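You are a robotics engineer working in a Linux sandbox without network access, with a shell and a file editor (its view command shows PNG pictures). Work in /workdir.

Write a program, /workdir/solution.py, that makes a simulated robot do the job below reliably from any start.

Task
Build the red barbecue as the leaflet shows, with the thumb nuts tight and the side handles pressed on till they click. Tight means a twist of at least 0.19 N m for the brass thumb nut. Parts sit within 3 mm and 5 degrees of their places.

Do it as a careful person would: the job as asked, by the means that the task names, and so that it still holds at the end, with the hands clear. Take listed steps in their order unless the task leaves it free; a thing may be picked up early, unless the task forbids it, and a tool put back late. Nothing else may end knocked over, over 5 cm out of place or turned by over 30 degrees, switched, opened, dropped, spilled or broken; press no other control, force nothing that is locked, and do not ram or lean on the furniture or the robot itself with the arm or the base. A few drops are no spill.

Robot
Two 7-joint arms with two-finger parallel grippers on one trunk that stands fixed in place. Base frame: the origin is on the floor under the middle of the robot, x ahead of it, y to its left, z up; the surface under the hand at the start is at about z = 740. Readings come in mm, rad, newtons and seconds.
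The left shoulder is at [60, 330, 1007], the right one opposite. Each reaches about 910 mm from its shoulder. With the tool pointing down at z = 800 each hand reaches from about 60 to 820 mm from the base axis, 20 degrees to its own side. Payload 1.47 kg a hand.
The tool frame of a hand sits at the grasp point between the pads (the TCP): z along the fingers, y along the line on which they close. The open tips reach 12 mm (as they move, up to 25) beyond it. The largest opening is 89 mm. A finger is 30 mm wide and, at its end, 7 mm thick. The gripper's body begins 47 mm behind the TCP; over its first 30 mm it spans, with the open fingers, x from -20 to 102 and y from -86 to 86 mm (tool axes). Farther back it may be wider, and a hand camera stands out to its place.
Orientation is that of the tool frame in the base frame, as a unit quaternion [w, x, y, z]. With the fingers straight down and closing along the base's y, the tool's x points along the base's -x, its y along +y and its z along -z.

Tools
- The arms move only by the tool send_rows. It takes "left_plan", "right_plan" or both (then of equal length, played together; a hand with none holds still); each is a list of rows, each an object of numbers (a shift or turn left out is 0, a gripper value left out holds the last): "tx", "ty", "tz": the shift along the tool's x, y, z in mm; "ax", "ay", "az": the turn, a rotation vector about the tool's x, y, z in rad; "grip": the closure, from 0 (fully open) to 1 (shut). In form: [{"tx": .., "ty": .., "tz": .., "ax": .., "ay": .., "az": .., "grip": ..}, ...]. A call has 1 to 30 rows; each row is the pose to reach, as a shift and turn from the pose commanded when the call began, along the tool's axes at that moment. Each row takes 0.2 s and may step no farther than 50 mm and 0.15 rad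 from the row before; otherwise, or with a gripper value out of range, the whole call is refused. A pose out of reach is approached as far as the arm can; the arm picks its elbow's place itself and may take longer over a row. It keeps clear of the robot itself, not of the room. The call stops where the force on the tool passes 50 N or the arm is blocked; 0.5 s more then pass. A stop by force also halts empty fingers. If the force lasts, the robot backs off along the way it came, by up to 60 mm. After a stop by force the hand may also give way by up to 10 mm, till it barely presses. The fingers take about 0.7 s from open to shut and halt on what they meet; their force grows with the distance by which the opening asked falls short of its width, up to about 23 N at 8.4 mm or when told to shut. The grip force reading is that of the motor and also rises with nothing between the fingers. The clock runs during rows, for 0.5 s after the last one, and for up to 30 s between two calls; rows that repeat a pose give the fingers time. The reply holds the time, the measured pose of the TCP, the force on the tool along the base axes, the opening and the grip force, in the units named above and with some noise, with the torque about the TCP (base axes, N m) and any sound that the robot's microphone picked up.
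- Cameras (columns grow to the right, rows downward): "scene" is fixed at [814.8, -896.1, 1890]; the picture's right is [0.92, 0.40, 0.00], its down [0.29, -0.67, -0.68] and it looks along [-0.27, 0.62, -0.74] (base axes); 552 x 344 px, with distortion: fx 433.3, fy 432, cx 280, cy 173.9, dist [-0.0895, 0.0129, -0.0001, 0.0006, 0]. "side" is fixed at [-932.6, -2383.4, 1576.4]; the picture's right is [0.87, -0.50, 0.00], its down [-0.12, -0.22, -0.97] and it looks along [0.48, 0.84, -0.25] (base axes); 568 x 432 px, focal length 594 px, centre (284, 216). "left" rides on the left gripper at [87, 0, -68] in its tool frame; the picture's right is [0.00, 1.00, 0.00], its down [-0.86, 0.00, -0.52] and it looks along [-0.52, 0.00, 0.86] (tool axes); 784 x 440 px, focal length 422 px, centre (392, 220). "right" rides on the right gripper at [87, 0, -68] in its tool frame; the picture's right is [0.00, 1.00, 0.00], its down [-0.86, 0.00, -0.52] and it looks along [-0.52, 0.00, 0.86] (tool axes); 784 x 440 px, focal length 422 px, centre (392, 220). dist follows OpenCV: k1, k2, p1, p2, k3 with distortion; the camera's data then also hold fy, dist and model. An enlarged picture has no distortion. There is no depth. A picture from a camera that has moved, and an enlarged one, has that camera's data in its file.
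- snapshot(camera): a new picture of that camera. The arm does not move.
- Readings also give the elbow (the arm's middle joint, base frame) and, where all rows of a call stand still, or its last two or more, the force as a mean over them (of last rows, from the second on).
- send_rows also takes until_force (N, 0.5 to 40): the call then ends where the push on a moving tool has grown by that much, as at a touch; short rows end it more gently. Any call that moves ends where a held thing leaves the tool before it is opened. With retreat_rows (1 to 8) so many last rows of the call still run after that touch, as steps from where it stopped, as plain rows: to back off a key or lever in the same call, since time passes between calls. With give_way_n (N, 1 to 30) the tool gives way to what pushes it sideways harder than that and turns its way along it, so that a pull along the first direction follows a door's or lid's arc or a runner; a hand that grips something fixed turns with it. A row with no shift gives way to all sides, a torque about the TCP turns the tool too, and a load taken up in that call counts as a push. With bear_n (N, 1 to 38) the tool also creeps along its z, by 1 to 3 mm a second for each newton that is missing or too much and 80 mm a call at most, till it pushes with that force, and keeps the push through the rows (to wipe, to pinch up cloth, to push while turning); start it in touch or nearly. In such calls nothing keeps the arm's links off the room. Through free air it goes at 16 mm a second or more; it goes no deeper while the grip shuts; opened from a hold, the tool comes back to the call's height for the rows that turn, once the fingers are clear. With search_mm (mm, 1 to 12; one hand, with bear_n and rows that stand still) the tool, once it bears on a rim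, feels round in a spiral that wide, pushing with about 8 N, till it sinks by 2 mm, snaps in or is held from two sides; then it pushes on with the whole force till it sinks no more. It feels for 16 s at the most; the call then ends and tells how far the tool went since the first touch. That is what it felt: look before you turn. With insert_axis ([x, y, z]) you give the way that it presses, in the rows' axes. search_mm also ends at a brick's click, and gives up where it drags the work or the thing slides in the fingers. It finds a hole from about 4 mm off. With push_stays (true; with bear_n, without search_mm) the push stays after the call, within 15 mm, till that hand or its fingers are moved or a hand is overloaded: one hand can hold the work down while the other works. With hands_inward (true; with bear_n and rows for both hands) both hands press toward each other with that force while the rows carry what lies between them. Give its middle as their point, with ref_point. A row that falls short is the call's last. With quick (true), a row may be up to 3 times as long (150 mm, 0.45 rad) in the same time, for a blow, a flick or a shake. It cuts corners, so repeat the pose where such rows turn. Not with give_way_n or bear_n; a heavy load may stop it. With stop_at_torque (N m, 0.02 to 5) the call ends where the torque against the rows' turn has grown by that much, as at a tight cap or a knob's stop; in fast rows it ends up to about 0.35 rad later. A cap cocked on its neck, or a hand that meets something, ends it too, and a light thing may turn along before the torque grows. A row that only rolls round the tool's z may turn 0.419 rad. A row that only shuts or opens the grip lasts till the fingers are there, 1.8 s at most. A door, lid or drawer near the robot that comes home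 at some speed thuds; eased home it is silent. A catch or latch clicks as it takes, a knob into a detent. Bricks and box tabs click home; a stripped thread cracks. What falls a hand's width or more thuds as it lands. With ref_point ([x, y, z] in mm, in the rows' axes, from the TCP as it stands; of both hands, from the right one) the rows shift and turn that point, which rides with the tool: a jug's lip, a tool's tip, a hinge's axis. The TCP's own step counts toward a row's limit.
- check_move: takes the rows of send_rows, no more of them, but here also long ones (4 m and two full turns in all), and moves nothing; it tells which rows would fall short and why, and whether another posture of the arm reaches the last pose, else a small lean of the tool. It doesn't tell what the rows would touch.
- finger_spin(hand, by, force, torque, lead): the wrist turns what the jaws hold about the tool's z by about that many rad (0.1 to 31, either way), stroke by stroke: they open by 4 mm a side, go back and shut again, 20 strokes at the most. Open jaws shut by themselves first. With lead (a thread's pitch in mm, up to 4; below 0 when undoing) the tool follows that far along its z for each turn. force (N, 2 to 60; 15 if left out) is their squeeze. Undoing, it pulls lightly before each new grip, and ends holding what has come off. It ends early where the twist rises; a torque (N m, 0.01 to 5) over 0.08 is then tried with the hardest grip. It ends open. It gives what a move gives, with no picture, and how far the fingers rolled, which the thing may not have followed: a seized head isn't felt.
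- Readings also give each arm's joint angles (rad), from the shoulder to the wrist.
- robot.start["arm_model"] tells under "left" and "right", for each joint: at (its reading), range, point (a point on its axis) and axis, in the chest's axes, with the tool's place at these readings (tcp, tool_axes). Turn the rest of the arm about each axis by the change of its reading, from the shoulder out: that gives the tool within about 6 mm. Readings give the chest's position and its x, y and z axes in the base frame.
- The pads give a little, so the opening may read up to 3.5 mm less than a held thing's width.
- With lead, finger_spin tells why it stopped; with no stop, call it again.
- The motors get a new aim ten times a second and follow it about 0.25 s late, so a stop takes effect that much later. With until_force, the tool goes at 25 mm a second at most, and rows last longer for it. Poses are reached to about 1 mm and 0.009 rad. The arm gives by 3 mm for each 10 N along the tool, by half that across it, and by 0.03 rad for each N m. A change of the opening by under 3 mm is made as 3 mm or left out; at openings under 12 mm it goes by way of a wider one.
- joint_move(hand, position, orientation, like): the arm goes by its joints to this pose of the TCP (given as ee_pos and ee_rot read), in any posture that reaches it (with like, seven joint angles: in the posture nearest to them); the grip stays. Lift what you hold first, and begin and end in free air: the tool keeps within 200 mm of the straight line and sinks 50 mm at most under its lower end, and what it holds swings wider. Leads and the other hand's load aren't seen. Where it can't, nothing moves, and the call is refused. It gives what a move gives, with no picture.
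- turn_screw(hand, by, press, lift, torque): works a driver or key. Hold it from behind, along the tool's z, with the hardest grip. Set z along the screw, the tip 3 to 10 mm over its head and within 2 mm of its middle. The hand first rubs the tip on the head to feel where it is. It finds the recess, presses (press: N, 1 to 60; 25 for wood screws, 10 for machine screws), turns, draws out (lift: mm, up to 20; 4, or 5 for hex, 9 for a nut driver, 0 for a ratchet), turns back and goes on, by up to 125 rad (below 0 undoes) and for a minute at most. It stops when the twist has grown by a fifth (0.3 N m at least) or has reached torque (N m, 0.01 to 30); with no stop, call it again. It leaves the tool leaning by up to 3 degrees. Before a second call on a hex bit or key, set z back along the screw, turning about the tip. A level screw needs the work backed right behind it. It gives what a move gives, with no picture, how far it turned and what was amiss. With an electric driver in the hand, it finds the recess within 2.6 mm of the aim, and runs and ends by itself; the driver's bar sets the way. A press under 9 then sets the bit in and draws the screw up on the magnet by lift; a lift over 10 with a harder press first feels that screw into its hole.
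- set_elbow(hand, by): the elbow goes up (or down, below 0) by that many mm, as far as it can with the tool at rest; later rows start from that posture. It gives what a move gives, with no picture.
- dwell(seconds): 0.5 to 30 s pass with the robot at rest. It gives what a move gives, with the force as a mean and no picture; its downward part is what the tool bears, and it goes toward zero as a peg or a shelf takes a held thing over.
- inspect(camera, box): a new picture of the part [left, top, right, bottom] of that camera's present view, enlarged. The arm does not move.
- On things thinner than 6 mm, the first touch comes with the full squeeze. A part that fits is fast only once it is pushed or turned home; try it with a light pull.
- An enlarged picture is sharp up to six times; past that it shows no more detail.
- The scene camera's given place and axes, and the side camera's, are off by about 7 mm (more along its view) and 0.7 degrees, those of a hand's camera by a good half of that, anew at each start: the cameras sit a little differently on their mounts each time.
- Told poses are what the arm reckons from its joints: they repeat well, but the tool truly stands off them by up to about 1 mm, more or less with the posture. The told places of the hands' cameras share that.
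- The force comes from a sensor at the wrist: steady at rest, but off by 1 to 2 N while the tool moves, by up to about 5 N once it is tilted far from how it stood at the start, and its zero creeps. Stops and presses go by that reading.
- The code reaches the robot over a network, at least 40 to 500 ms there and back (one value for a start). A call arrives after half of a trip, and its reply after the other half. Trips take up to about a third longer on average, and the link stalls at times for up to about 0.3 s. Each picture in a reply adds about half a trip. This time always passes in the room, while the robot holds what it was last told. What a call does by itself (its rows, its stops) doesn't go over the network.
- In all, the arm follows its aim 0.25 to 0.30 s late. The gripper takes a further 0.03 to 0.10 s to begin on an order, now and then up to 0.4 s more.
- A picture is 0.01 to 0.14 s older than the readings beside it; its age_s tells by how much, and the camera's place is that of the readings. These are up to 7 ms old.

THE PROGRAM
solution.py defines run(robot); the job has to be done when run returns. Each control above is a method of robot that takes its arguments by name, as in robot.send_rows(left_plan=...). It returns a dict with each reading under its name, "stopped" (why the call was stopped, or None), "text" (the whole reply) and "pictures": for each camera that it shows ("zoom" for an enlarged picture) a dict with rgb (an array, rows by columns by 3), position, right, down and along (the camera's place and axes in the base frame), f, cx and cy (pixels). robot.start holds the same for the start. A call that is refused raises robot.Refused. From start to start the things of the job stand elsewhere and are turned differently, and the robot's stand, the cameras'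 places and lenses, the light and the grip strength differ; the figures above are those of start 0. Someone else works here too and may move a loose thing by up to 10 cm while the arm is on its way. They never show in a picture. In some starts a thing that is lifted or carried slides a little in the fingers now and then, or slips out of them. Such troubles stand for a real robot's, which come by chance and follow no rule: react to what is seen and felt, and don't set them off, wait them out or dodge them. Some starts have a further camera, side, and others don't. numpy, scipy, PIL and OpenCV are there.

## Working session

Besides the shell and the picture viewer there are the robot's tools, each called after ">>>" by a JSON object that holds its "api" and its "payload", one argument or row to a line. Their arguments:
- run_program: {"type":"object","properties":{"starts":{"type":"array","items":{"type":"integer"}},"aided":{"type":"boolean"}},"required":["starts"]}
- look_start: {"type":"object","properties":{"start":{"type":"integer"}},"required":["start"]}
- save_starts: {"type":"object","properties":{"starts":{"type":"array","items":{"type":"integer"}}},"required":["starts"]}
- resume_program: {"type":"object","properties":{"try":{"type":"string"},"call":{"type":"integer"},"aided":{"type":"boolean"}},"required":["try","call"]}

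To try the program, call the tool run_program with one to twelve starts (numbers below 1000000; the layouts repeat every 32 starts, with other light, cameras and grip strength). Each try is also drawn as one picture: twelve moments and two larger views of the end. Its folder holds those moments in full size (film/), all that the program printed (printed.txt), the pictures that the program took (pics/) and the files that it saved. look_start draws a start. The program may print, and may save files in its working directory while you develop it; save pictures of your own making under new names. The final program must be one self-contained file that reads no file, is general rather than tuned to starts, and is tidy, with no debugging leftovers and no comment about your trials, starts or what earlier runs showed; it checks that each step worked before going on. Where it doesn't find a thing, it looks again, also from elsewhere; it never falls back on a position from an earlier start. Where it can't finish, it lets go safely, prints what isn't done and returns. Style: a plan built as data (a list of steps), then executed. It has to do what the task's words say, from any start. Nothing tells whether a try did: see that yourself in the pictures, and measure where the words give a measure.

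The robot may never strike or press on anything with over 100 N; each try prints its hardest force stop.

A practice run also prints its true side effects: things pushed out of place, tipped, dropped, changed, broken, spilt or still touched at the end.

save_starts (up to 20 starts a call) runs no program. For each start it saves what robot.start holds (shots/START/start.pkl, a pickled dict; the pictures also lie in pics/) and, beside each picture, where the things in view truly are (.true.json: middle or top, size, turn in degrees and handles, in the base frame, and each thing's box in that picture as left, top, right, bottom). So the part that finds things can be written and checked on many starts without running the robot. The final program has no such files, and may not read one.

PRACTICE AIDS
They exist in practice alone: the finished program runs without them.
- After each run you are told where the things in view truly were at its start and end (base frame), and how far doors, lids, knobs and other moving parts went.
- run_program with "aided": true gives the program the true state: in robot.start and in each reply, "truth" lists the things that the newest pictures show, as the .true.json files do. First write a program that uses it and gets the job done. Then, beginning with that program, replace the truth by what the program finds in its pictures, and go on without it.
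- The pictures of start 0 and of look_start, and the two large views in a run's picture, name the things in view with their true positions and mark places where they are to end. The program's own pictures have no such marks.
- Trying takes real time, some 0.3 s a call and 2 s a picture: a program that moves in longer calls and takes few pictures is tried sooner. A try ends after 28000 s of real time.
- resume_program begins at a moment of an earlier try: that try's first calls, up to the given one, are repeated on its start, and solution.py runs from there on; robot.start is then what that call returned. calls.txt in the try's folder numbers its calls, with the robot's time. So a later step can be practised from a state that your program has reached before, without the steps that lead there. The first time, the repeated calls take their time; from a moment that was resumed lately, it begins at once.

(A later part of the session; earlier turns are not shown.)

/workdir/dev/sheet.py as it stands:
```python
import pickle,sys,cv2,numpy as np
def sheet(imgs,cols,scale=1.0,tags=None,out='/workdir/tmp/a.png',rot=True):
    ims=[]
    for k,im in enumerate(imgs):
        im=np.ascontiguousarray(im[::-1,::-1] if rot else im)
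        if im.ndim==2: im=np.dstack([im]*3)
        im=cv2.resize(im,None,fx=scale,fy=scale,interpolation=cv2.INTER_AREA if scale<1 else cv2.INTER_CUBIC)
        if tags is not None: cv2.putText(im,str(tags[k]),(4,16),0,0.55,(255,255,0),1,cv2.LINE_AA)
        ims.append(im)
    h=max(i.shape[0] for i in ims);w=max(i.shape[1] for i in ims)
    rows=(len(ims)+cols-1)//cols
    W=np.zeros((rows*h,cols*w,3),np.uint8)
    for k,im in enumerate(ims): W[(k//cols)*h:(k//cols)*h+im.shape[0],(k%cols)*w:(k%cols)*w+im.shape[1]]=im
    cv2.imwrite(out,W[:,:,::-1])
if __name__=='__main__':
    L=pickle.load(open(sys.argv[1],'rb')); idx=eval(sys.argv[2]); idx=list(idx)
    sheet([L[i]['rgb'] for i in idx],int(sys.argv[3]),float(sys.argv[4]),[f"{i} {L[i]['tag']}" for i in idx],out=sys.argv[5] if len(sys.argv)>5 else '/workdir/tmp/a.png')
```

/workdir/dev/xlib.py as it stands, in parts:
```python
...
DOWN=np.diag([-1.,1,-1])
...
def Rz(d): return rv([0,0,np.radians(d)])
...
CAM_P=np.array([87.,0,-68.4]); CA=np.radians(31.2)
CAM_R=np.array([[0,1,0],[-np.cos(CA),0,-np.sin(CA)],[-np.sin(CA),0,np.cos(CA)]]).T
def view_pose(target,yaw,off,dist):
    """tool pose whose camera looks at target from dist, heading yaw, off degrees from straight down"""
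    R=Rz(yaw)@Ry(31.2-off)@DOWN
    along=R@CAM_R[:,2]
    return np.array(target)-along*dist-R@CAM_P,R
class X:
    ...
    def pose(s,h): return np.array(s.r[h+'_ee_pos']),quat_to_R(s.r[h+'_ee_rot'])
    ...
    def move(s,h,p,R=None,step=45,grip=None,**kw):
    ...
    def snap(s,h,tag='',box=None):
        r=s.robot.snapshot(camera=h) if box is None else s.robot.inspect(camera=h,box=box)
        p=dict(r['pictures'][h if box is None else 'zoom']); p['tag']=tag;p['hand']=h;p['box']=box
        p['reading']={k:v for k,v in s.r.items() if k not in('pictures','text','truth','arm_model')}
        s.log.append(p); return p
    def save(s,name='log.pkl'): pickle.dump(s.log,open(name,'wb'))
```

View /workdir/tmp/a.png

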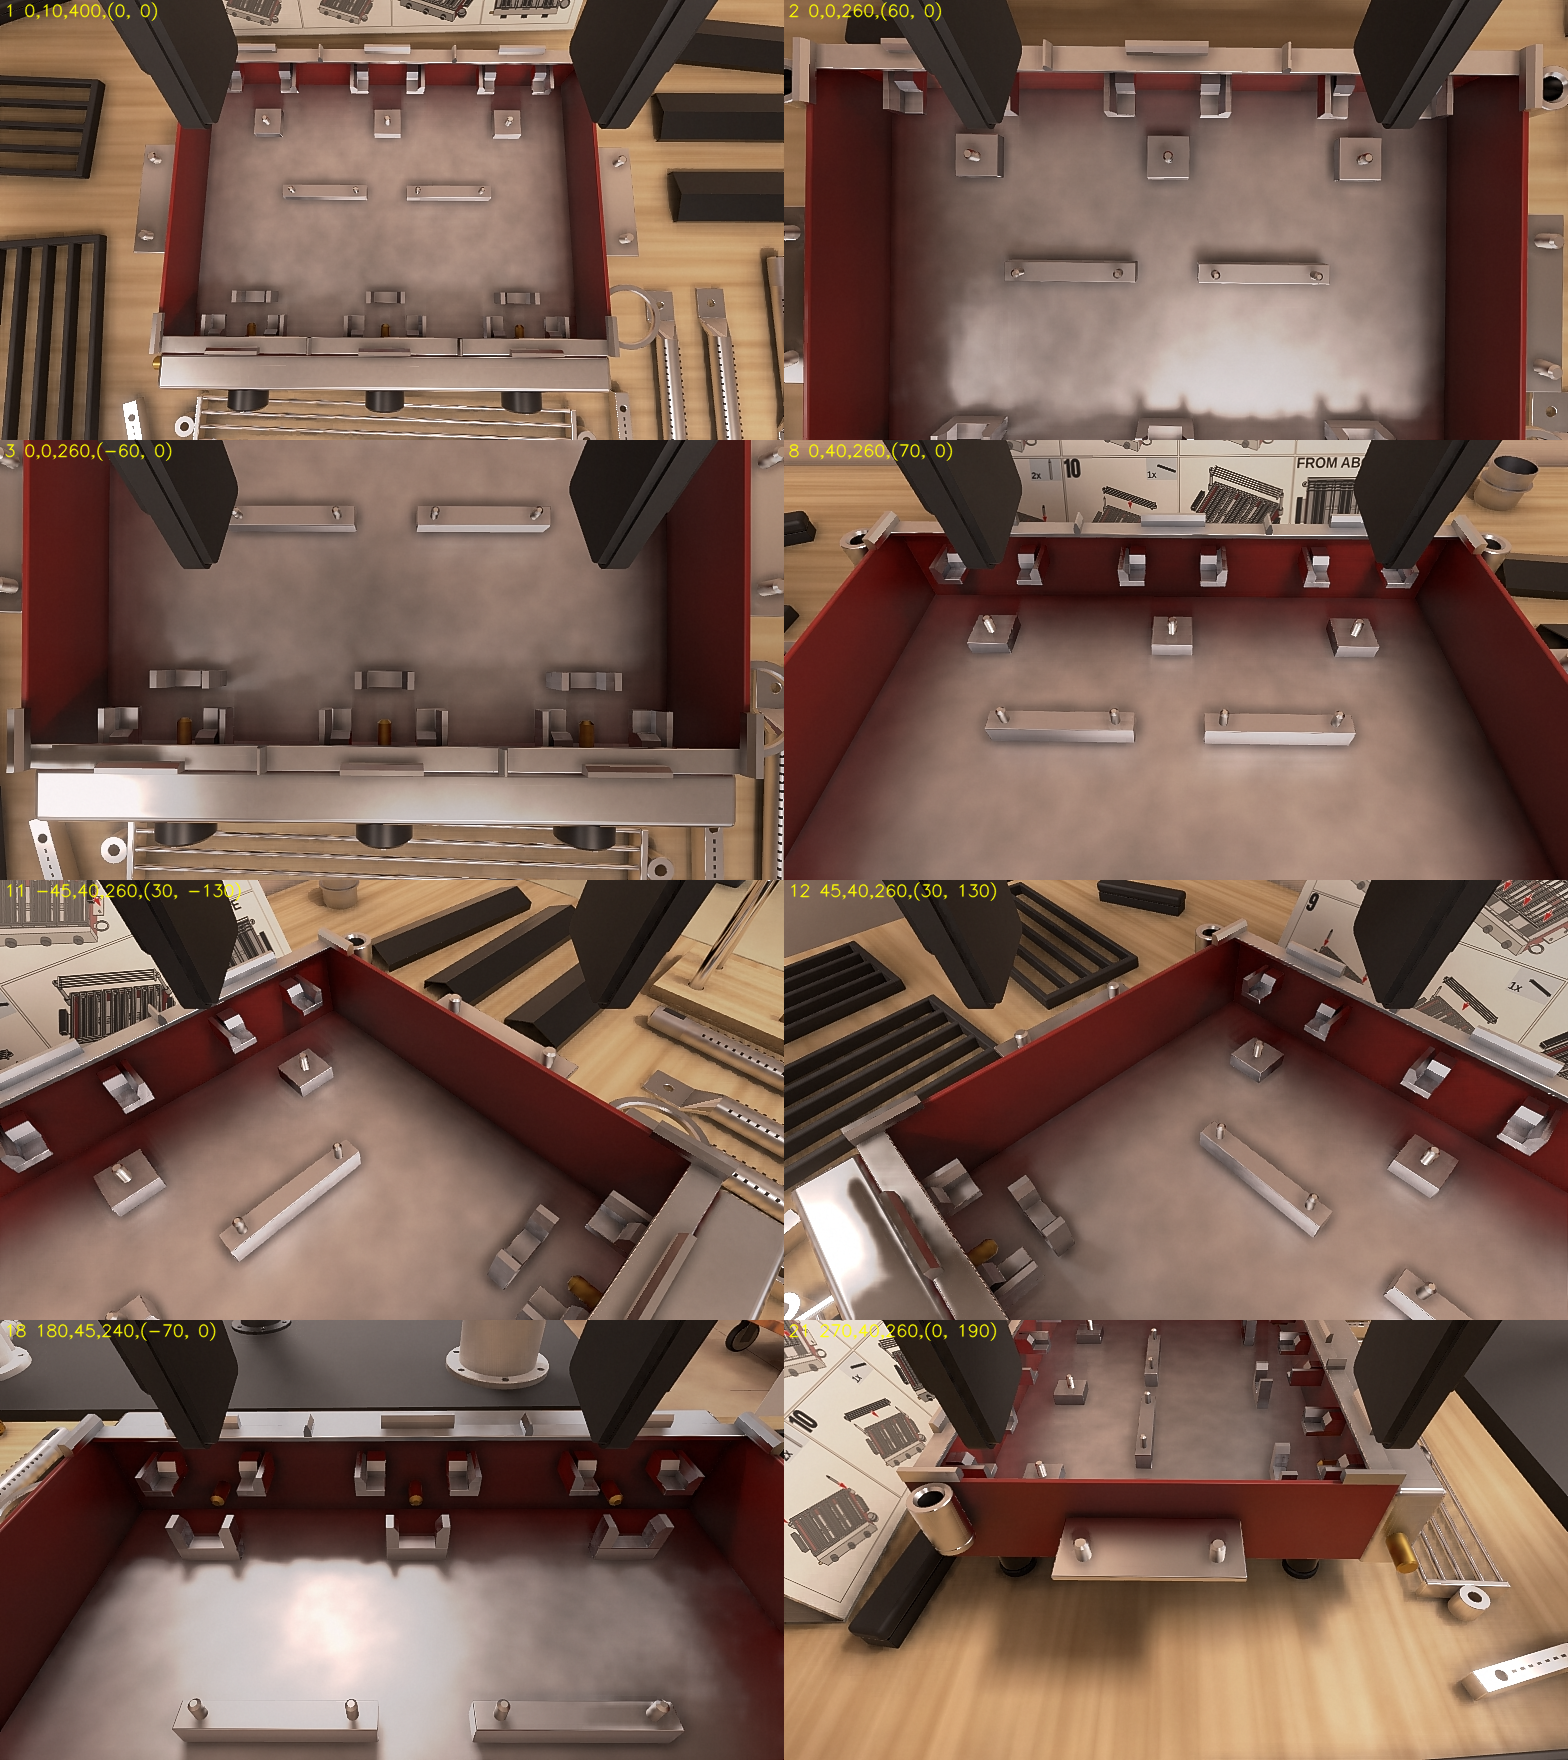

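```bash
cd /workdir; cat > dev/ba.py <<'E'
import pickle,sys,cv2,numpy as np
from scipy.optimize import least_squares
from scipy.spatial.transform import Rotation as Rot
from scipy.sparse import lil_matrix
np.set_printoptions(precision=3,suppress=True,linewidth=200)
def camT(p):
    R=np.array([p['right'],p['down'],p['along']]).T; u,_,vt=np.linalg.svd(R); return u@vt,np.array(p['position'],float)
def rays(p,uv): return np.c_[(uv[:,0]-p['cx'])/p['f'],(uv[:,1]-p['cy'])/p['f'],np.ones(len(uv))]
def ortho(p,z,res=0.7):
    R,t=camT(p)
    # footprint around the view's middle
    d=R[:,2]; c=t+d*(z-t[2])/d[2]
    xs=np.arange(-300,300,res)+c[0]; ys=np.arange(-400,400,res)+c[1]
    X,Y=np.meshgrid(xs,ys,indexing='ij')
    P=(np.stack([X,Y,np.full_like(X,z)],-1)-t)@R
    u=P[...,0]/P[...,2]*p['f']+p['cx']-.5; v=P[...,1]/P[...,2]*p['f']+p['cy']-.5
    u[P[...,2]<10]=-99
    return u.astype(np.float32),v.astype(np.float32)
def finger_mask(p):
    m=np.full(p['rgb'].shape[:2],255,np.uint8)
    if p.get('box') is None:
        cv2.fillPoly(m,[np.array([(70,440),(170,300),(225,300),(255,380),(235,440)]),np.array([(714,440),(614,300),(559,300),(529,380),(549,440)])],0)
    return m
def feats(p):
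    g=cv2.cvtColor(p['rgb'],cv2.COLOR_RGB2GRAY)
    s=cv2.SIFT_create(contrastThreshold=0.015,enable_precise_upscale=True)
    k,d=s.detectAndCompute(g,finger_mask(p))
    return np.array([a.pt for a in k])+.5,d
def tracks(L):
    F=[feats(p) for p in L]; M=[]
    bf=cv2.BFMatcher()
    for i in range(len(L)):
        for j in range(i):
            m=[a for a,b in bf.knnMatch(F[i][1],F[j][1],k=2) if a.distance<0.75*b.distance]
            if not m: continue
            a=F[i][0][[x.queryIdx for x in m]];b=F[j][0][[x.trainIdx for x in m]]
            M+= [(i,j,*u,*v) for u,v in zip(a,b)]
    return np.unique(np.array(M),axis=0)
def apply(L,x,per):
    out=[]
    for k,p in enumerate(L):
        R,t=camT(p); h=x[:6] if p['hand']=='left' else x[6:12]
        t=t+R@h[:3]; R=R@Rot.from_rotvec(h[3:]/1000).as_matrix()
        if per: e=x[12+6*k:18+6*k]; t=t+e[:3]; R=Rot.from_rotvec(e[3:]/1000).as_matrix()@R
        out.append((R,t))
    return np.array([o[0] for o in out]),np.array([o[1] for o in out])
def geom(L,M,x,per):
    R,t=apply(L,x,per); i=M[:,0].astype(int);j=M[:,1].astype(int)
    K=np.array([[p['f'],p['cx'],p['cy']] for p in L])
    ra=np.c_[(M[:,2:4]-K[i,1:])/K[i,:1],np.ones(len(M))];rb=np.c_[(M[:,4:6]-K[j,1:])/K[j,:1],np.ones(len(M))]
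    a=np.einsum('nij,nj->ni',R[i],ra);b=np.einsum('nij,nj->ni',R[j],rb)
    n=np.cross(a,b);nn=np.linalg.norm(n,axis=1);w=t[j]-t[i]
    sa=np.einsum('ni,ni->n',np.cross(w,b),n)/nn**2; sb=np.einsum('ni,ni->n',np.cross(w,a),n)/nn**2
    gap=np.einsum('ni,ni->n',w,n)/nn
    P=(t[i]+a*sa[:,None]+t[j]+b*sb[:,None])/2
    return gap/np.hypot(sa/K[i,0],sb/K[j,0]),P,sa,sb,nn
def calibrate(L,verbose=True):
    M=tracks(L); x=np.zeros(12)
    e,P,sa,sb,nn=geom(L,M,x,False)
    ok=(abs(e)<12)&(P[:,2]>720)&(P[:,2]<1000)&(sa>100)&(sb>100)&(nn>0.1); M=M[ok]
    for sc in (3,1,.5):
        x=least_squares(lambda x:np.r_[geom(L,M,x,False)[0],x/30],x,loss='cauchy',f_scale=sc).x
    e=geom(L,M,x,False)[0]
    if verbose: print(len(M),'mount',x,'med',np.median(abs(e)))
    M=M[abs(e)<2]
    x=np.r_[x,np.zeros(6*len(L))]
    x=least_squares(lambda x:np.r_[geom(L,M,x,True)[0],x[:12]/30,x[12:]/0.5*0.5],x,loss='cauchy',f_scale=0.5,max_nfev=30).x
    e,P,*_=geom(L,M,x,True)
    if verbose:
        print('mount',x[:12],'med',np.median(abs(e)),'per-view rms',x[12:].reshape(-1,6).std(0))
        h,b=np.histogram(P[:,2],np.arange(735,860,1.)); print([(float(b[k]+.5),int(h[k])) for k in np.argsort(-h)[:12]])
    R,t=apply(L,x,True)
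    for p,r,tt in zip(L,R,t): p['R']=r;p['t']=tt
    return x
if __name__=='__main__':
    L=pickle.load(open(sys.argv[1],'rb')); x=calibrate(L); pickle.dump(L,open(sys.argv[2],'wb'))
E
time python3 dev/ba.py runs/004_start0/log.pkl tmp/fb0.pkl
```

```text
1093 mount [ 2.415 -0.856  4.973 -2.949  2.895  0.959  0.     0.     0.     0.     0.     0.   ] med 0.5591463641905413
mount [ 2.75  -0.678  5.574 -2.29   2.253  1.175 -0.    -0.    -0.    -0.     0.     0.   ] med 0.25933707117808186 per-view rms [0.273 0.298 0.18  0.085 0.1   0.437]
[(796.5, 29), (793.5, 25), (801.5, 24), (797.5, 23), (814.5, 23), (821.5, 18), (816.5, 18), (792.5, 18), (830.5, 18), (824.5, 16), (822.5, 15), (815.5, 15)]
real	0m6.013s
user	0m9.010s
sys	0m0.353s
```

```bash
cd /workdir; cat > dev/tri.py <<'E'
import pickle,numpy as np
np.set_printoptions(precision=1,suppress=True,linewidth=200)
def ray(p,x,y):
    H,W=p['rgb'].shape[:2]
    u,v=W-x,H-y
    d=p['R']@np.array([(u-p['cx'])/p['f'],(v-p['cy'])/p['f'],1]); return p['t'],d/np.linalg.norm(d)
def tri(L,obs):
    A=np.zeros((3,3));b=np.zeros(3);rs=[]
    for i,x,y in obs:
        t,d=ray(L[i],x%784,y%440); M=np.eye(3)-np.outer(d,d);A+=M;b+=M@t;rs.append((t,M))
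    P=np.linalg.solve(A,b); return P,max(np.linalg.norm(M@(P-t)) for t,M in rs)
def onz(L,o,z):
    t,d=ray(L[o[0]],o[1]%784,o[2]%440); return t+d*(z-t[2])/d[2]
E
python3 - <<'E'
import sys;sys.path.insert(0,'dev')
from tri import *
L=pickle.load(open('tmp/fb0.pkl','rb'))
for n,o in dict(
 blk1=[(2,1147,137),(8,1153,617)],blk2=[(2,1189,178),(8,1192,645)],studM=[(2,1168,157),(8,1171,622),(1,387,119)],studR=[(2,1367,158),(8,1358,625),(11,305,1056)],studL=[(2,971,155),(8,988,621),(12,1257,1044)],
 p1=[(2,1017,272),(8,1000,711),(12,1219,1126),(18,664,1705)],p2=[(2,1118,273),(8,1115,712),(12,1313,1199),(18,503,1704)],p3=[(2,1216,274),(8,1224,714),(11,238,1222),(18,352,1704)],p4=[(2,1318,275),(8,1340,715),(11,338,1146),(18,194,1703)],
 bar=[(2,1136,282),(8,1134,729)],barfoot=[(8,1133,741),(3,355,531)],noz=[(3,384,722),(18,415,1502)],crad=[(3,359,672),(18,446,1521)],
 hpegL1=[(1,152,158),(21,1081,1544),(12,1114,988)],hpegL2=[(1,144,236),(21,1218,1545),(12,1021,1034)],hpegR1=[(1,622,160),(11,455,1000)],hpegR2=[(1,627,237),(11,550,1053)],
 sockL=[(8,856,540),(21,929,1497),(12,1208,934)],sockR=[(8,1494,542),(11,358,940)],floorBR=[(8,1417,599),(11,335,1012)],floorBL=[(8,935,598),(12,1233,1000)],
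 ).items():
    P,e=tri(L,o); print(n,P-[0,0,740],round(e,1))
E
```

```text
blk1 [604.6 224.9  55.5] 0.1
blk2 [579.5 199.1  55.5] 0.1
studM [591.  212.1  64.4] 0.5
studR [590.9  92.8  63.2] 1.5
studL [592.1 330.2  63.8] 1.4
p1 [521.9 301.8  67.1] 1.8
p2 [521.4 241.2  67.2] 1.3
p3 [521.  183.5  67.2] 1.2
p4 [520.4 123.4  67.6] 1.4
bar [516.2 231.2  59.2] 0.1
barfoot [514.7 232.3  48.9] 0.2
noz [397.4 213.5  64.2] 0.4
crad [427.2 227.5  76.2] 0.1
hpegL1 [545.1 420.5  87.5] 0.9
hpegL2 [475.2 421.3  88.2] 1.0
hpegR1 [542.7   2.   86.2] 0.4
hpegR2 [472.3   5.1  88.5] 0.6
sockL [620.8 404.5 104.3] 1.5
sockR [620.1  16.9 103.8] 0.6
floorBR [608.1  52.2  68.6] 0.6
floorBL [633.1 386.   48.2] 1.4
```

```bash
cd /workdir; cat > solution.py <<'E'
import sys,os,time
sys.path.insert(0,'/workdir/dev')
from xlib import *
MOUNT={'left':np.array([2.75,-0.7,5.5]),'right':np.zeros(3)}
def run(robot):
    x=X(robot)
    def zoom(h,P,size,tag):
        p,R=x.pose(h); Rc=R@CAM_R; t=p+R@CAM_P+Rc@MOUNT[h]
        q=Rc.T@(np.array(P)+[0,0,740]-t); u=392+421.9*q[0]/q[2]; v=220+421.9*q[1]/q[2]; w=size/2*421.9/q[2]
        w=max(w,66); b=[u-w,v-w*440/784,u+w,v+w*440/784]
        b=[int(np.clip(b[0],0,784)),int(np.clip(b[1],0,440)),int(np.clip(b[2],0,784)),int(np.clip(b[3],0,440))]
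        if b[2]-b[0]>40 and b[3]-b[1]>30: x.snap(h,tag,b)
    def view(h,P,yaw,off,dist,zooms):
        p,R=view_pose(np.array(P)+[0,0,740],yaw,off,dist)
        x.move(h,p,R); x.snap(h,f'{h} {P} {yaw} {off}')
        for n,Q,s in zooms: zoom(h,Q,s,n)
    x.move('right',[300,-450,1100],DOWN)
    view('left',[590,212,70],0,50,270,[('stud',[591,212,58],70),('tentbr',[622,212,75],100),('ledge',[635,242,105],130),('peg',[521,183,62],70)])
    view('left',[590,212,70],0,0,270,[('stud',[591,212,58],70),('tentbr',[622,212,75],100),('ledge',[635,242,105],130),('peg',[521,183,62],70)])
    view('left',[560,60,80],-40,50,270,[('stud',[591,94,58],70),('sockR',[620,17,100],100),('hpegR',[543,3,85],70)])
    view('left',[450,20,70],0,5,300,[('ring',[420,-10,70],140),('hplateR',[510,10,80],170),('corner',[400,40,100],120)])
    view('left',[600,400,90],0,0,250,[('sockL',[620,404,100],90),('hpeg',[545,420,85],70)])
    view('left',[480,20,70],80,55,300,[('ring',[420,-10,70],140),('hplateR',[510,10,80],170),('sockR',[620,17,90],120)])
    view('left',[410,212,70],0,0,270,[('cradle',[425,212,70],80),('tentbrF',[397,212,75],100),('ledgeF',[385,242,105],130)])
    view('left',[410,212,70],180,50,270,[('cradle',[425,212,65],80),('tentbrF',[397,212,75],100),('ledgeF',[385,242,105],130)])
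    view('left',[510,212,70],270,55,300,[('tentbr side',[615,212,75],100),('cradle side',[415,212,65],100),('peg side',[521,241,62],70)])
    view('left',[510,420,80],270,60,260,[('hpeg',[545,420,85],70),('sockL',[620,404,90],110)])
    x.move('left',[400,500,1100],Rz(135)@DOWN); x.move('left',[400,500,1100],DOWN)
    view('left',[278,450,10],0,5,230,[('channel',[278,450,10],180)])
    view('left',[278,450,10],100,55,250,[('channel',[278,450,10],110),('rack eye',[300,405,8],80)])
    view('left',[300,400,10],0,10,260,[('rack eye',[300,405,8],110)])
    view('left',[358,558,10],0,10,330,[('grate',[470,558,10],150)])
    view('left',[460,558,10],0,55,260,[('grate',[470,558,10],150)])
    view('left',[700,450,10],0,35,330,[])
    view('left',[700,400,10],-30,45,300,[])
    x.move('left',[300,500,1100],DOWN)
    view('right',[330,-100,10],0,10,320,[('burner tab',[410,-120,10],90),('burner end',[240,-120,10],90)])
    view('right',[330,-190,10],-90,55,280,[('burner tab',[280,-190,10],90),('burner end',[440,-190,10],90)])
    view('right',[250,-300,10],-45,25,300,[])
    view('right',[450,-280,80],0,50,300,[('post top',[451,-258,120],70),('post foot',[451,-258,20],70)])
    view('right',[618,-100,10],-90,60,300,[('tent end',[618,-88,10],90)])
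    view('right',[618,-200,10],0,20,330,[])
    view('right',[849,-149,20],10,55,280,[('cup',[849,-149,20],120)])
    x.move('right',[400,-200,1100],DOWN)
    x.save()
E
```

```text
(no output)
```

>>> {"api": "run_program", "payload": {
  "starts": [0]
}}

```text
start 0: the program ran to its end; ended at 73 s after 95 calls; force stops 0; side effects: none; picture: runs/005_start0/film.png
truly, at the start (base frame, mm): red firebox middle [494.0, 204.0, 796.0], turned -90.0 degrees; short burner tube middle [327.0, -67.0, 749.0], turned -91.0 degrees; short heat tent middle [527.0, -207.0, 750.0], turned 0.0 degrees; narrow iron grate middle [358.0, 558.0, 746.0], turned -86.0 degrees; short burner tube middle [329.0, -120.0, 749.0], turned -92.0 degrees; short heat tent middle [618.0, -199.0, 750.0], turned 0.0 degrees; narrow iron grate middle [338.0, 717.0, 746.0], turned -86.0 degrees; short burner tube middle [361.0, -190.0, 749.0], turned 88.0 degrees; short heat tent middle [704.0, -196.0, 750.0], turned -6.0 degrees; narrow iron grate middle [610.0, 660.0, 746.0], turned -3.0 degrees; flame channel middle [278.0, 450.0, 747.0], turned 16.0 degrees; rack post middle [451.0, -258.0, 806.0], turned -91.0 degrees; flame channel middle [285.0, -16.0, 747.0], turned 0.0 degrees; rack post middle [450.0, -308.0, 806.0], turned -91.0 degrees; warming rack middle [293.0, 214.0, 748.0], turned -92.0 degrees; grease cup middle [849.0, -149.0, 761.0], turned -1.0 degrees
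truly, at the end (base frame, mm): red firebox middle [494.0, 204.0, 796.0], turned -90.0 degrees; short burner tube middle [327.0, -67.0, 749.0], turned -91.0 degrees; short heat tent middle [527.0, -207.0, 750.0], turned 0.0 degrees; narrow iron grate middle [358.0, 558.0, 746.0], turned -86.0 degrees; short burner tube middle [329.0, -120.0, 749.0], turned -92.0 degrees; short heat tent middle [618.0, -199.0, 750.0], turned 0.0 degrees; narrow iron grate middle [338.0, 717.0, 746.0], turned -86.0 degrees; short burner tube middle [361.0, -190.0, 749.0], turned 88.0 degrees; short heat tent middle [704.0, -196.0, 750.0], turned -6.0 degrees; narrow iron grate middle [610.0, 660.0, 746.0], turned -3.0 degrees; flame channel middle [278.0, 450.0, 747.0], turned 16.0 degrees; rack post middle [451.0, -258.0, 806.0], turned -91.0 degrees; flame channel middle [285.0, -16.0, 747.0], turned 0.0 degrees; rack post middle [450.0, -308.0, 806.0], turned -91.0 degrees; warming rack middle [293.0, 214.0, 748.0], turned -92.0 degrees; grease cup middle [849.0, -149.0, 761.0], turned -1.0 degrees
MOVE left [629.  212.  976.4] got [615.  211.5 974.5] ang 0.087 None ['left hand out of reach, approached as far as the arm can: row 7 (row 7: joint 1 at its end (1 is at the shoulder); short by 14.0 mm and 0.087 rad)']
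MOVE left [639.  400.  976.4] got [608.5 332.7 982.8] ang 0.018 None ['left hand out of reach, approached as far as the arm can: row 9 (row 9: joint 1, 7 at its end (1 is at the shoulder); short by 32.0 mm and 0.0 rad)']
MOVE left [ 455.9 -116.4  954.6] got [490.4 -20.3 961.4] ang 0.341 None ['left hand out of reach, approached as far as the arm can: row 10 (row 10: joint 1 at its end (1 is at the shoulder); short by 24.0 mm and 0.07 rad)']
MOVE left [512.4 212.  946.8] got [475.1 212.3 963.9] ang 1.872 None ["left hand out of reach, approached as far as the arm can: row 10 (row 10: the arm would meet the robot's body; short by 2.0 mm and 0.087 rad)"]
MOVE left [510.  350.5 954.6] got [475.  212.4 963.9] ang 0.787 None ['left hand out of reach, approached as far as the arm can: row 1 (row 1: joint 7 at its end (1 is at the shoulder); short by 24.0 mm and 0.122 rad)']
MOVE left [510. 536. 932.] got [475.8 214.1 963.8] ang 0.85 None ["left hand out of reach, approached as far as the arm can: row 1 (row 1: the arm would meet the robot's body; short by 40.0 mm and 0.105 rad)"]
MOVE left [ 400  500 1100] got [475.8 213.9 964. ] ang 2.649 None ['left hand out of reach, approached as far as the arm can: row 1 (row 1: joint 7 at its end (1 is at the shoulder); short by 17.0 mm and 0.14 rad)']
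MOVE left [603.6 455.7 916.5] got [602.5 454.4 921.9] ang 0.093 None ['left hand out of reach, approached as far as the arm can: row 4 (row 4: joint 7 at its end (1 is at the shoulder); short by 6.0 mm and 0.105 rad)']
MOVE right [618.   50.6 882. ] got [598.5  29.  888.2] ang 0.101 None ['right hand out of reach, approached as far as the arm can: row 12 (row 12: the arm is stretched; short by 30.0 mm and 0.105 rad)']
```

```bash
cd /workdir; python3 - <<'E'
import pickle,numpy as np
np.set_printoptions(precision=2,suppress=True,linewidth=200)
for f in ('004','005'):
    L=pickle.load(open(f'runs/{f}_start0/log.pkl','rb'))
    for i,p in enumerate(L):
        if p['box'] is None:
            r=p['reading'];h=p['hand']; print(i,p['tag'],np.array(r[h+'_ee_pos']).round(),np.array(r[h+'_joint angles']),np.array(r[h+'_elbow']).round())
E
python3 dev/sheet.py runs/005_start0/log.pkl "[1,2,3,4,6,7,12,13,15,16,17,21]" 3 0.8
```

```text
0 0,31,400,(0, 0) [ 375.  204. 1074.] [ 1.45 -0.73 -0.73  2.16 -0.46  1.57 -2.28] [  75.  498. 1252.]
1 0,10,400,(0, 0) [ 481.  204. 1098.] [ 2.42 -0.48 -1.82  1.37 -0.26  1.95 -2.56] [ 204.  389. 1261.]
2 0,0,260,(60, 0) [593. 204. 957.] [ 2.99 -1.05 -2.15  0.71 -0.56  2.13 -2.63] [ 333.  328. 1127.]
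3 0,0,260,(-60, 0) [473. 204. 955.] [ 2.41 -0.76 -1.82  1.62 -0.41  1.79 -2.44] [ 251.  433. 1211.]
4 0,5,260,(60, -120) [575.  89. 960.] [ 3.05 -1.13 -1.81  0.79 -0.77  2.05 -2.35] [ 334.  303. 1120.]
5 0,5,260,(-60, -120) [459.  84. 960.] [ 2.61 -1.03 -1.57  1.57 -0.64  1.8  -2.06] [ 304.  412. 1157.]
6 0,5,260,(60, 120) [579. 324. 960.] [ 2.47 -1.09 -1.69  1.14 -0.85  2.08 -2.61] [ 298.  452. 1138.]
7 0,5,260,(-60, 120) [459. 322. 959.] [ 1.99 -1.01 -1.44  1.79 -0.71  1.92 -2.42] [ 207.  533. 1167.]
8 0,40,260,(70, 0) [494. 205. 945.] [ 1.92 -0.98 -1.27  2.2  -1.06  1.37 -2.09] [ 187.  534. 1182.]
9 0,40,260,(70, -150) [494.  55. 946.] [ 2.43 -0.84 -1.48  1.97 -1.01  1.32 -1.89] [ 258.  432. 1205.]
10 0,40,260,(70, 150) [493. 354. 944.] [ 1.54 -1.15 -1.21  2.27 -1.12  1.43 -2.4 ] [ 102.  590. 1145.]
11 -45,40,260,(30, -130) [475. 123. 944.] [ 2.13 -1.09 -1.29  2.16 -1.09  1.38 -2.71] [ 237.  518. 1155.]
12 45,40,260,(30, 130) [474. 284. 945.] [ 1.66 -0.87 -1.2   2.28 -0.98  1.37 -1.48] [ 126.  537. 1210.]
13 90,31,380,(0, 0) [ 494.   95. 1057.] [ 2.33 -0.46 -1.54  1.7  -0.47  1.47 -0.73] [ 187.  388. 1270.]
14 90,40,260,(0, 130) [493. 262. 944.] [ 1.81 -0.55 -1.4   2.12 -0.7   1.29 -0.85] [ 145.  459. 1261.]
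15 90,40,260,(0, -180) [496. -46. 944.] [ 3.06 -1.05 -1.64  1.39 -1.09  1.75 -0.27] [ 319.  299. 1150.]
16 135,40,260,(-70, 100) [474. 254. 945.] [ 2.   -1.02 -1.31  2.04 -0.95  1.69  0.17] [ 207.  530. 1171.]
17 180,31,380,(0, 0) [ 603.  204. 1058.] [ 2.44 -0.83 -1.57  1.37 -0.84  1.71  0.72] [ 258.  430. 1206.]
18 180,45,240,(-70, 0) [493. 203. 924.] [ 2.18 -0.95 -1.52  1.89 -0.78  1.58  0.88] [ 239.  494. 1179.]
19 180,45,240,(-70, 110) [492. 314. 924.] [ 1.92 -0.98 -1.46  1.94 -0.83  1.64  0.7 ] [ 191.  539. 1174.]
20 225,40,260,(-70, 0) [475. 254. 944.] [ 1.78 -0.82 -1.36  2.12 -0.68  1.36  1.5 ] [ 153.  523. 1214.]
21 270,40,260,(0, 190) [493. 465. 944.] [ 1.37 -0.81 -1.44  2.05 -0.67  1.31  1.77] [  70.  545. 1213.]
22 270,31,380,(0, 0) [ 494.  312. 1058.] [ 1.51 -0.56 -1.15  1.92 -0.51  1.48  2.04] [  99.  470. 1266.]
0 left [590, 212, 70] 0 50 [488. 212. 946.] [ 1.49 -0.57 -1.09  2.42 -0.87  0.87 -2.22] [  94.  472. 1266.]
5 left [590, 212, 70] 0 0 [615. 212. 974.] [ 3.05 -1.06 -2.19  0.57 -0.61  2.13 -2.71] [ 333.  311. 1124.]
10 left [560, 60, 80] -40 50 [481. 126. 956.] [ 1.84 -0.78 -1.25  2.33 -0.92  0.92 -2.76] [ 159.  503. 1228.]
14 left [450, 20, 70] 0 5 [ 473.   20. 1009.] [ 2.99 -0.8  -1.96  1.22 -0.35  1.84 -2.2 ] [ 289.  317. 1197.]
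18 left [600, 400, 90] 0 0 [608. 333. 983.] [ 3.   -1.1  -2.35  0.36 -0.63  2.3  -2.98] [ 340.  333. 1107.]
21 left [480, 20, 70] 80 55 [490. -20. 961.] [ 3.06 -1.01 -1.64  1.38 -1.08  1.86 -0.75] [ 313.  297. 1160.]
25 left [410, 212, 70] 0 0 [450. 212. 976.] [ 2.37 -1.38 -1.24  1.63 -0.82  2.16 -1.99] [ 298.  493. 1080.]
29 left [410, 212, 70] 180 50 [475. 212. 964.] [ 2.77 -1.83 -0.69  1.5  -1.36  2.7  -3.06] [346. 404. 972.]
33 left [510, 212, 70] 270 55 [475. 212. 964.] [ 2.77 -1.82 -0.7   1.5  -1.36  2.7  -3.05] [346. 404. 973.]
37 left [510, 420, 80] 270 60 [476. 214. 964.] [ 2.77 -1.82 -0.7   1.5  -1.36  2.7  -3.06] [346. 405. 972.]
38 left [278, 450, 10] 0 5 [306. 450. 879.] [ 1.44 -1.71 -1.18  2.33 -1.05  2.3  -2.32] [ 70. 627. 985.]
40 left [278, 450, 10] 100 55 [295. 353. 866.] [ 1.45 -1.24 -1.06  2.77 -1.1   1.83 -0.27] [  74.  603. 1126.]
43 left [300, 400, 10] 0 10 [312. 400. 911.] [ 1.54 -1.71 -1.07  2.37 -0.96  2.25 -2.17] [ 97. 625. 990.]
45 left [358, 558, 10] 0 10 [356. 559. 979.] [ 1.55 -1.59 -0.96  1.9  -1.15  2.48 -2.63] [  96.  624. 1032.]
47 left [460, 558, 10] 0 55 [354. 559. 872.] [ 0.68 -2.02 -1.29  2.68 -1.6   1.68 -3.  ] [-118.  539.  893.]
49 left [700, 450, 10] 0 35 [602. 449. 957.] [ 1.89 -1.3  -1.3   1.68 -1.29  1.74 -2.65] [ 196.  578. 1100.]
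50 left [700, 400, 10] -30 45 [602. 454. 922.] [ 1.87 -1.74 -1.08  1.84 -1.63  1.87 -3.06] [191. 596. 982.]
51 right [330, -100, 10] 0 10 [ 331. -102.  969.] [ 1.26 -0.18 -0.65  2.17  0.11  1.41 -2.54] [  87. -350. 1303.]
54 right [330, -190, 10] -90 55 [329. -68. 883.] [ 1.18  0.06 -0.27  2.22 -0.25  1.22 -0.53] [  98. -273. 1297.]
57 right [250, -300, 10] -45 25 [ 216. -265.  945.] [ 1.02 -1.35 -0.55  2.85 -0.42  1.59 -1.48] [ -60. -580. 1116.]
58 right [450, -280, 80] 0 50 [ 324. -281.  975.] [ 1.21 -1.4  -0.64  2.8  -0.9   1.5  -2.13] [  -9. -604. 1099.]
61 right [618, -100, 10] -90 60 [598.  29. 888.] [ 0.89  1.24 -0.7   0.43  0.23  1.8  -1.11] [ 270. -127. 1064.]
63 right [618, -200, 10] 0 20 [ 576. -200.  977.] [ 0.58  0.39 -0.44  1.51  0.2   1.47 -3.03] [ 203. -263. 1259.]
64 right [849, -149, 20] 10 55 [ 729. -170.  893.] [ 0.27  0.55 -0.04  1.66 -0.02  0.52 -3.06] [ 251. -279. 1230.]
```

View /workdir/tmp/a.png

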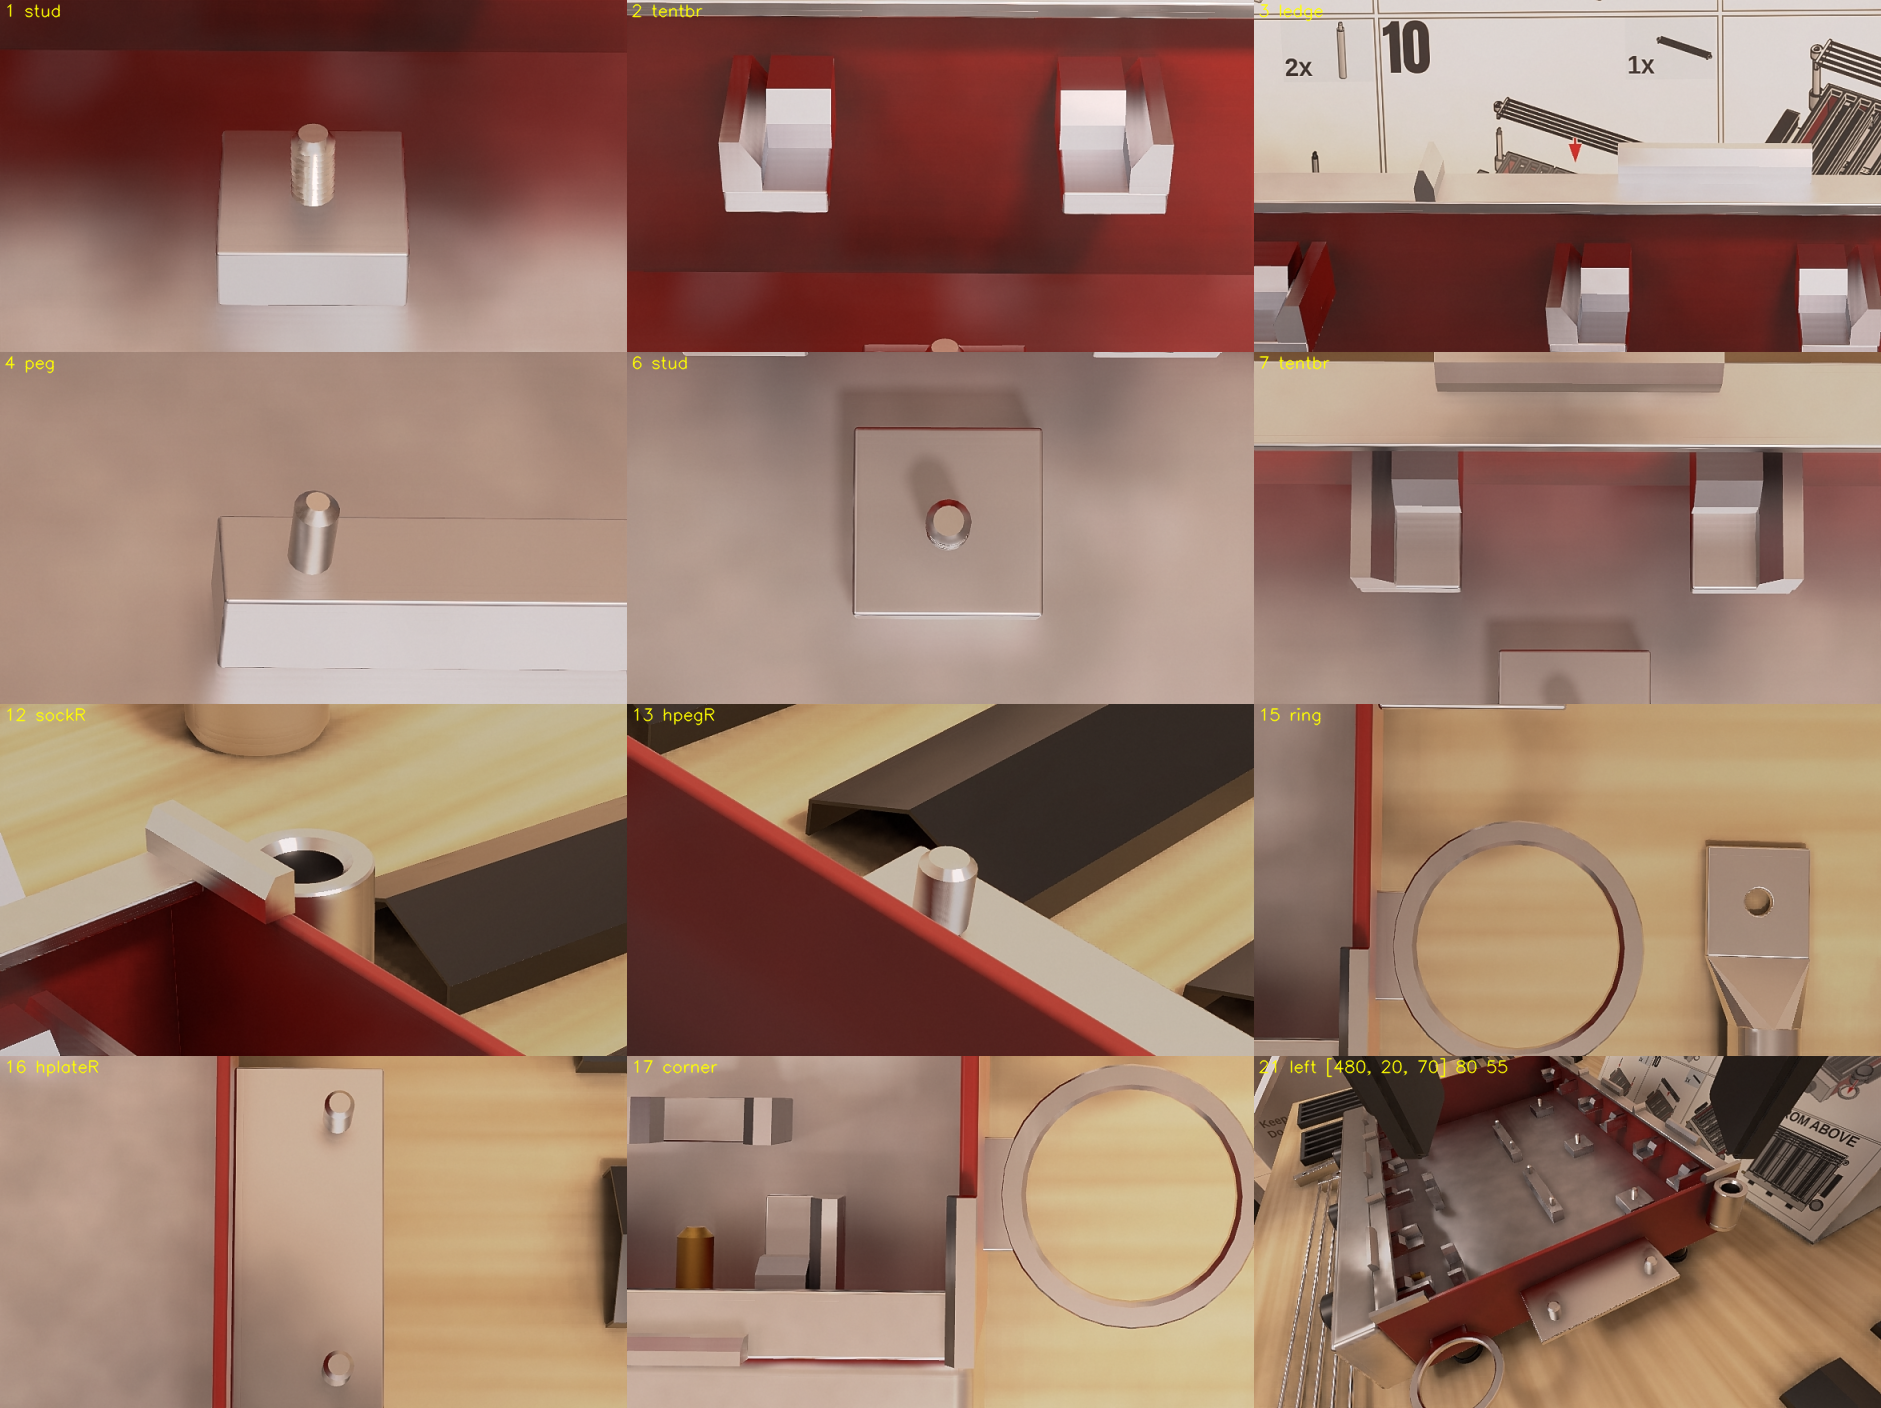

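```bash
cd /workdir; python3 dev/sheet.py runs/005_start0/log.pkl "[26,27,39,41,42,44,46,48,50,52,53,55]" 3 0.8;  python3 dev/sheet.py runs/005_start0/log.pkl "[56,57,59,60,62,65]" 3 0.8 tmp/b.png
```

```text
(no output)
```

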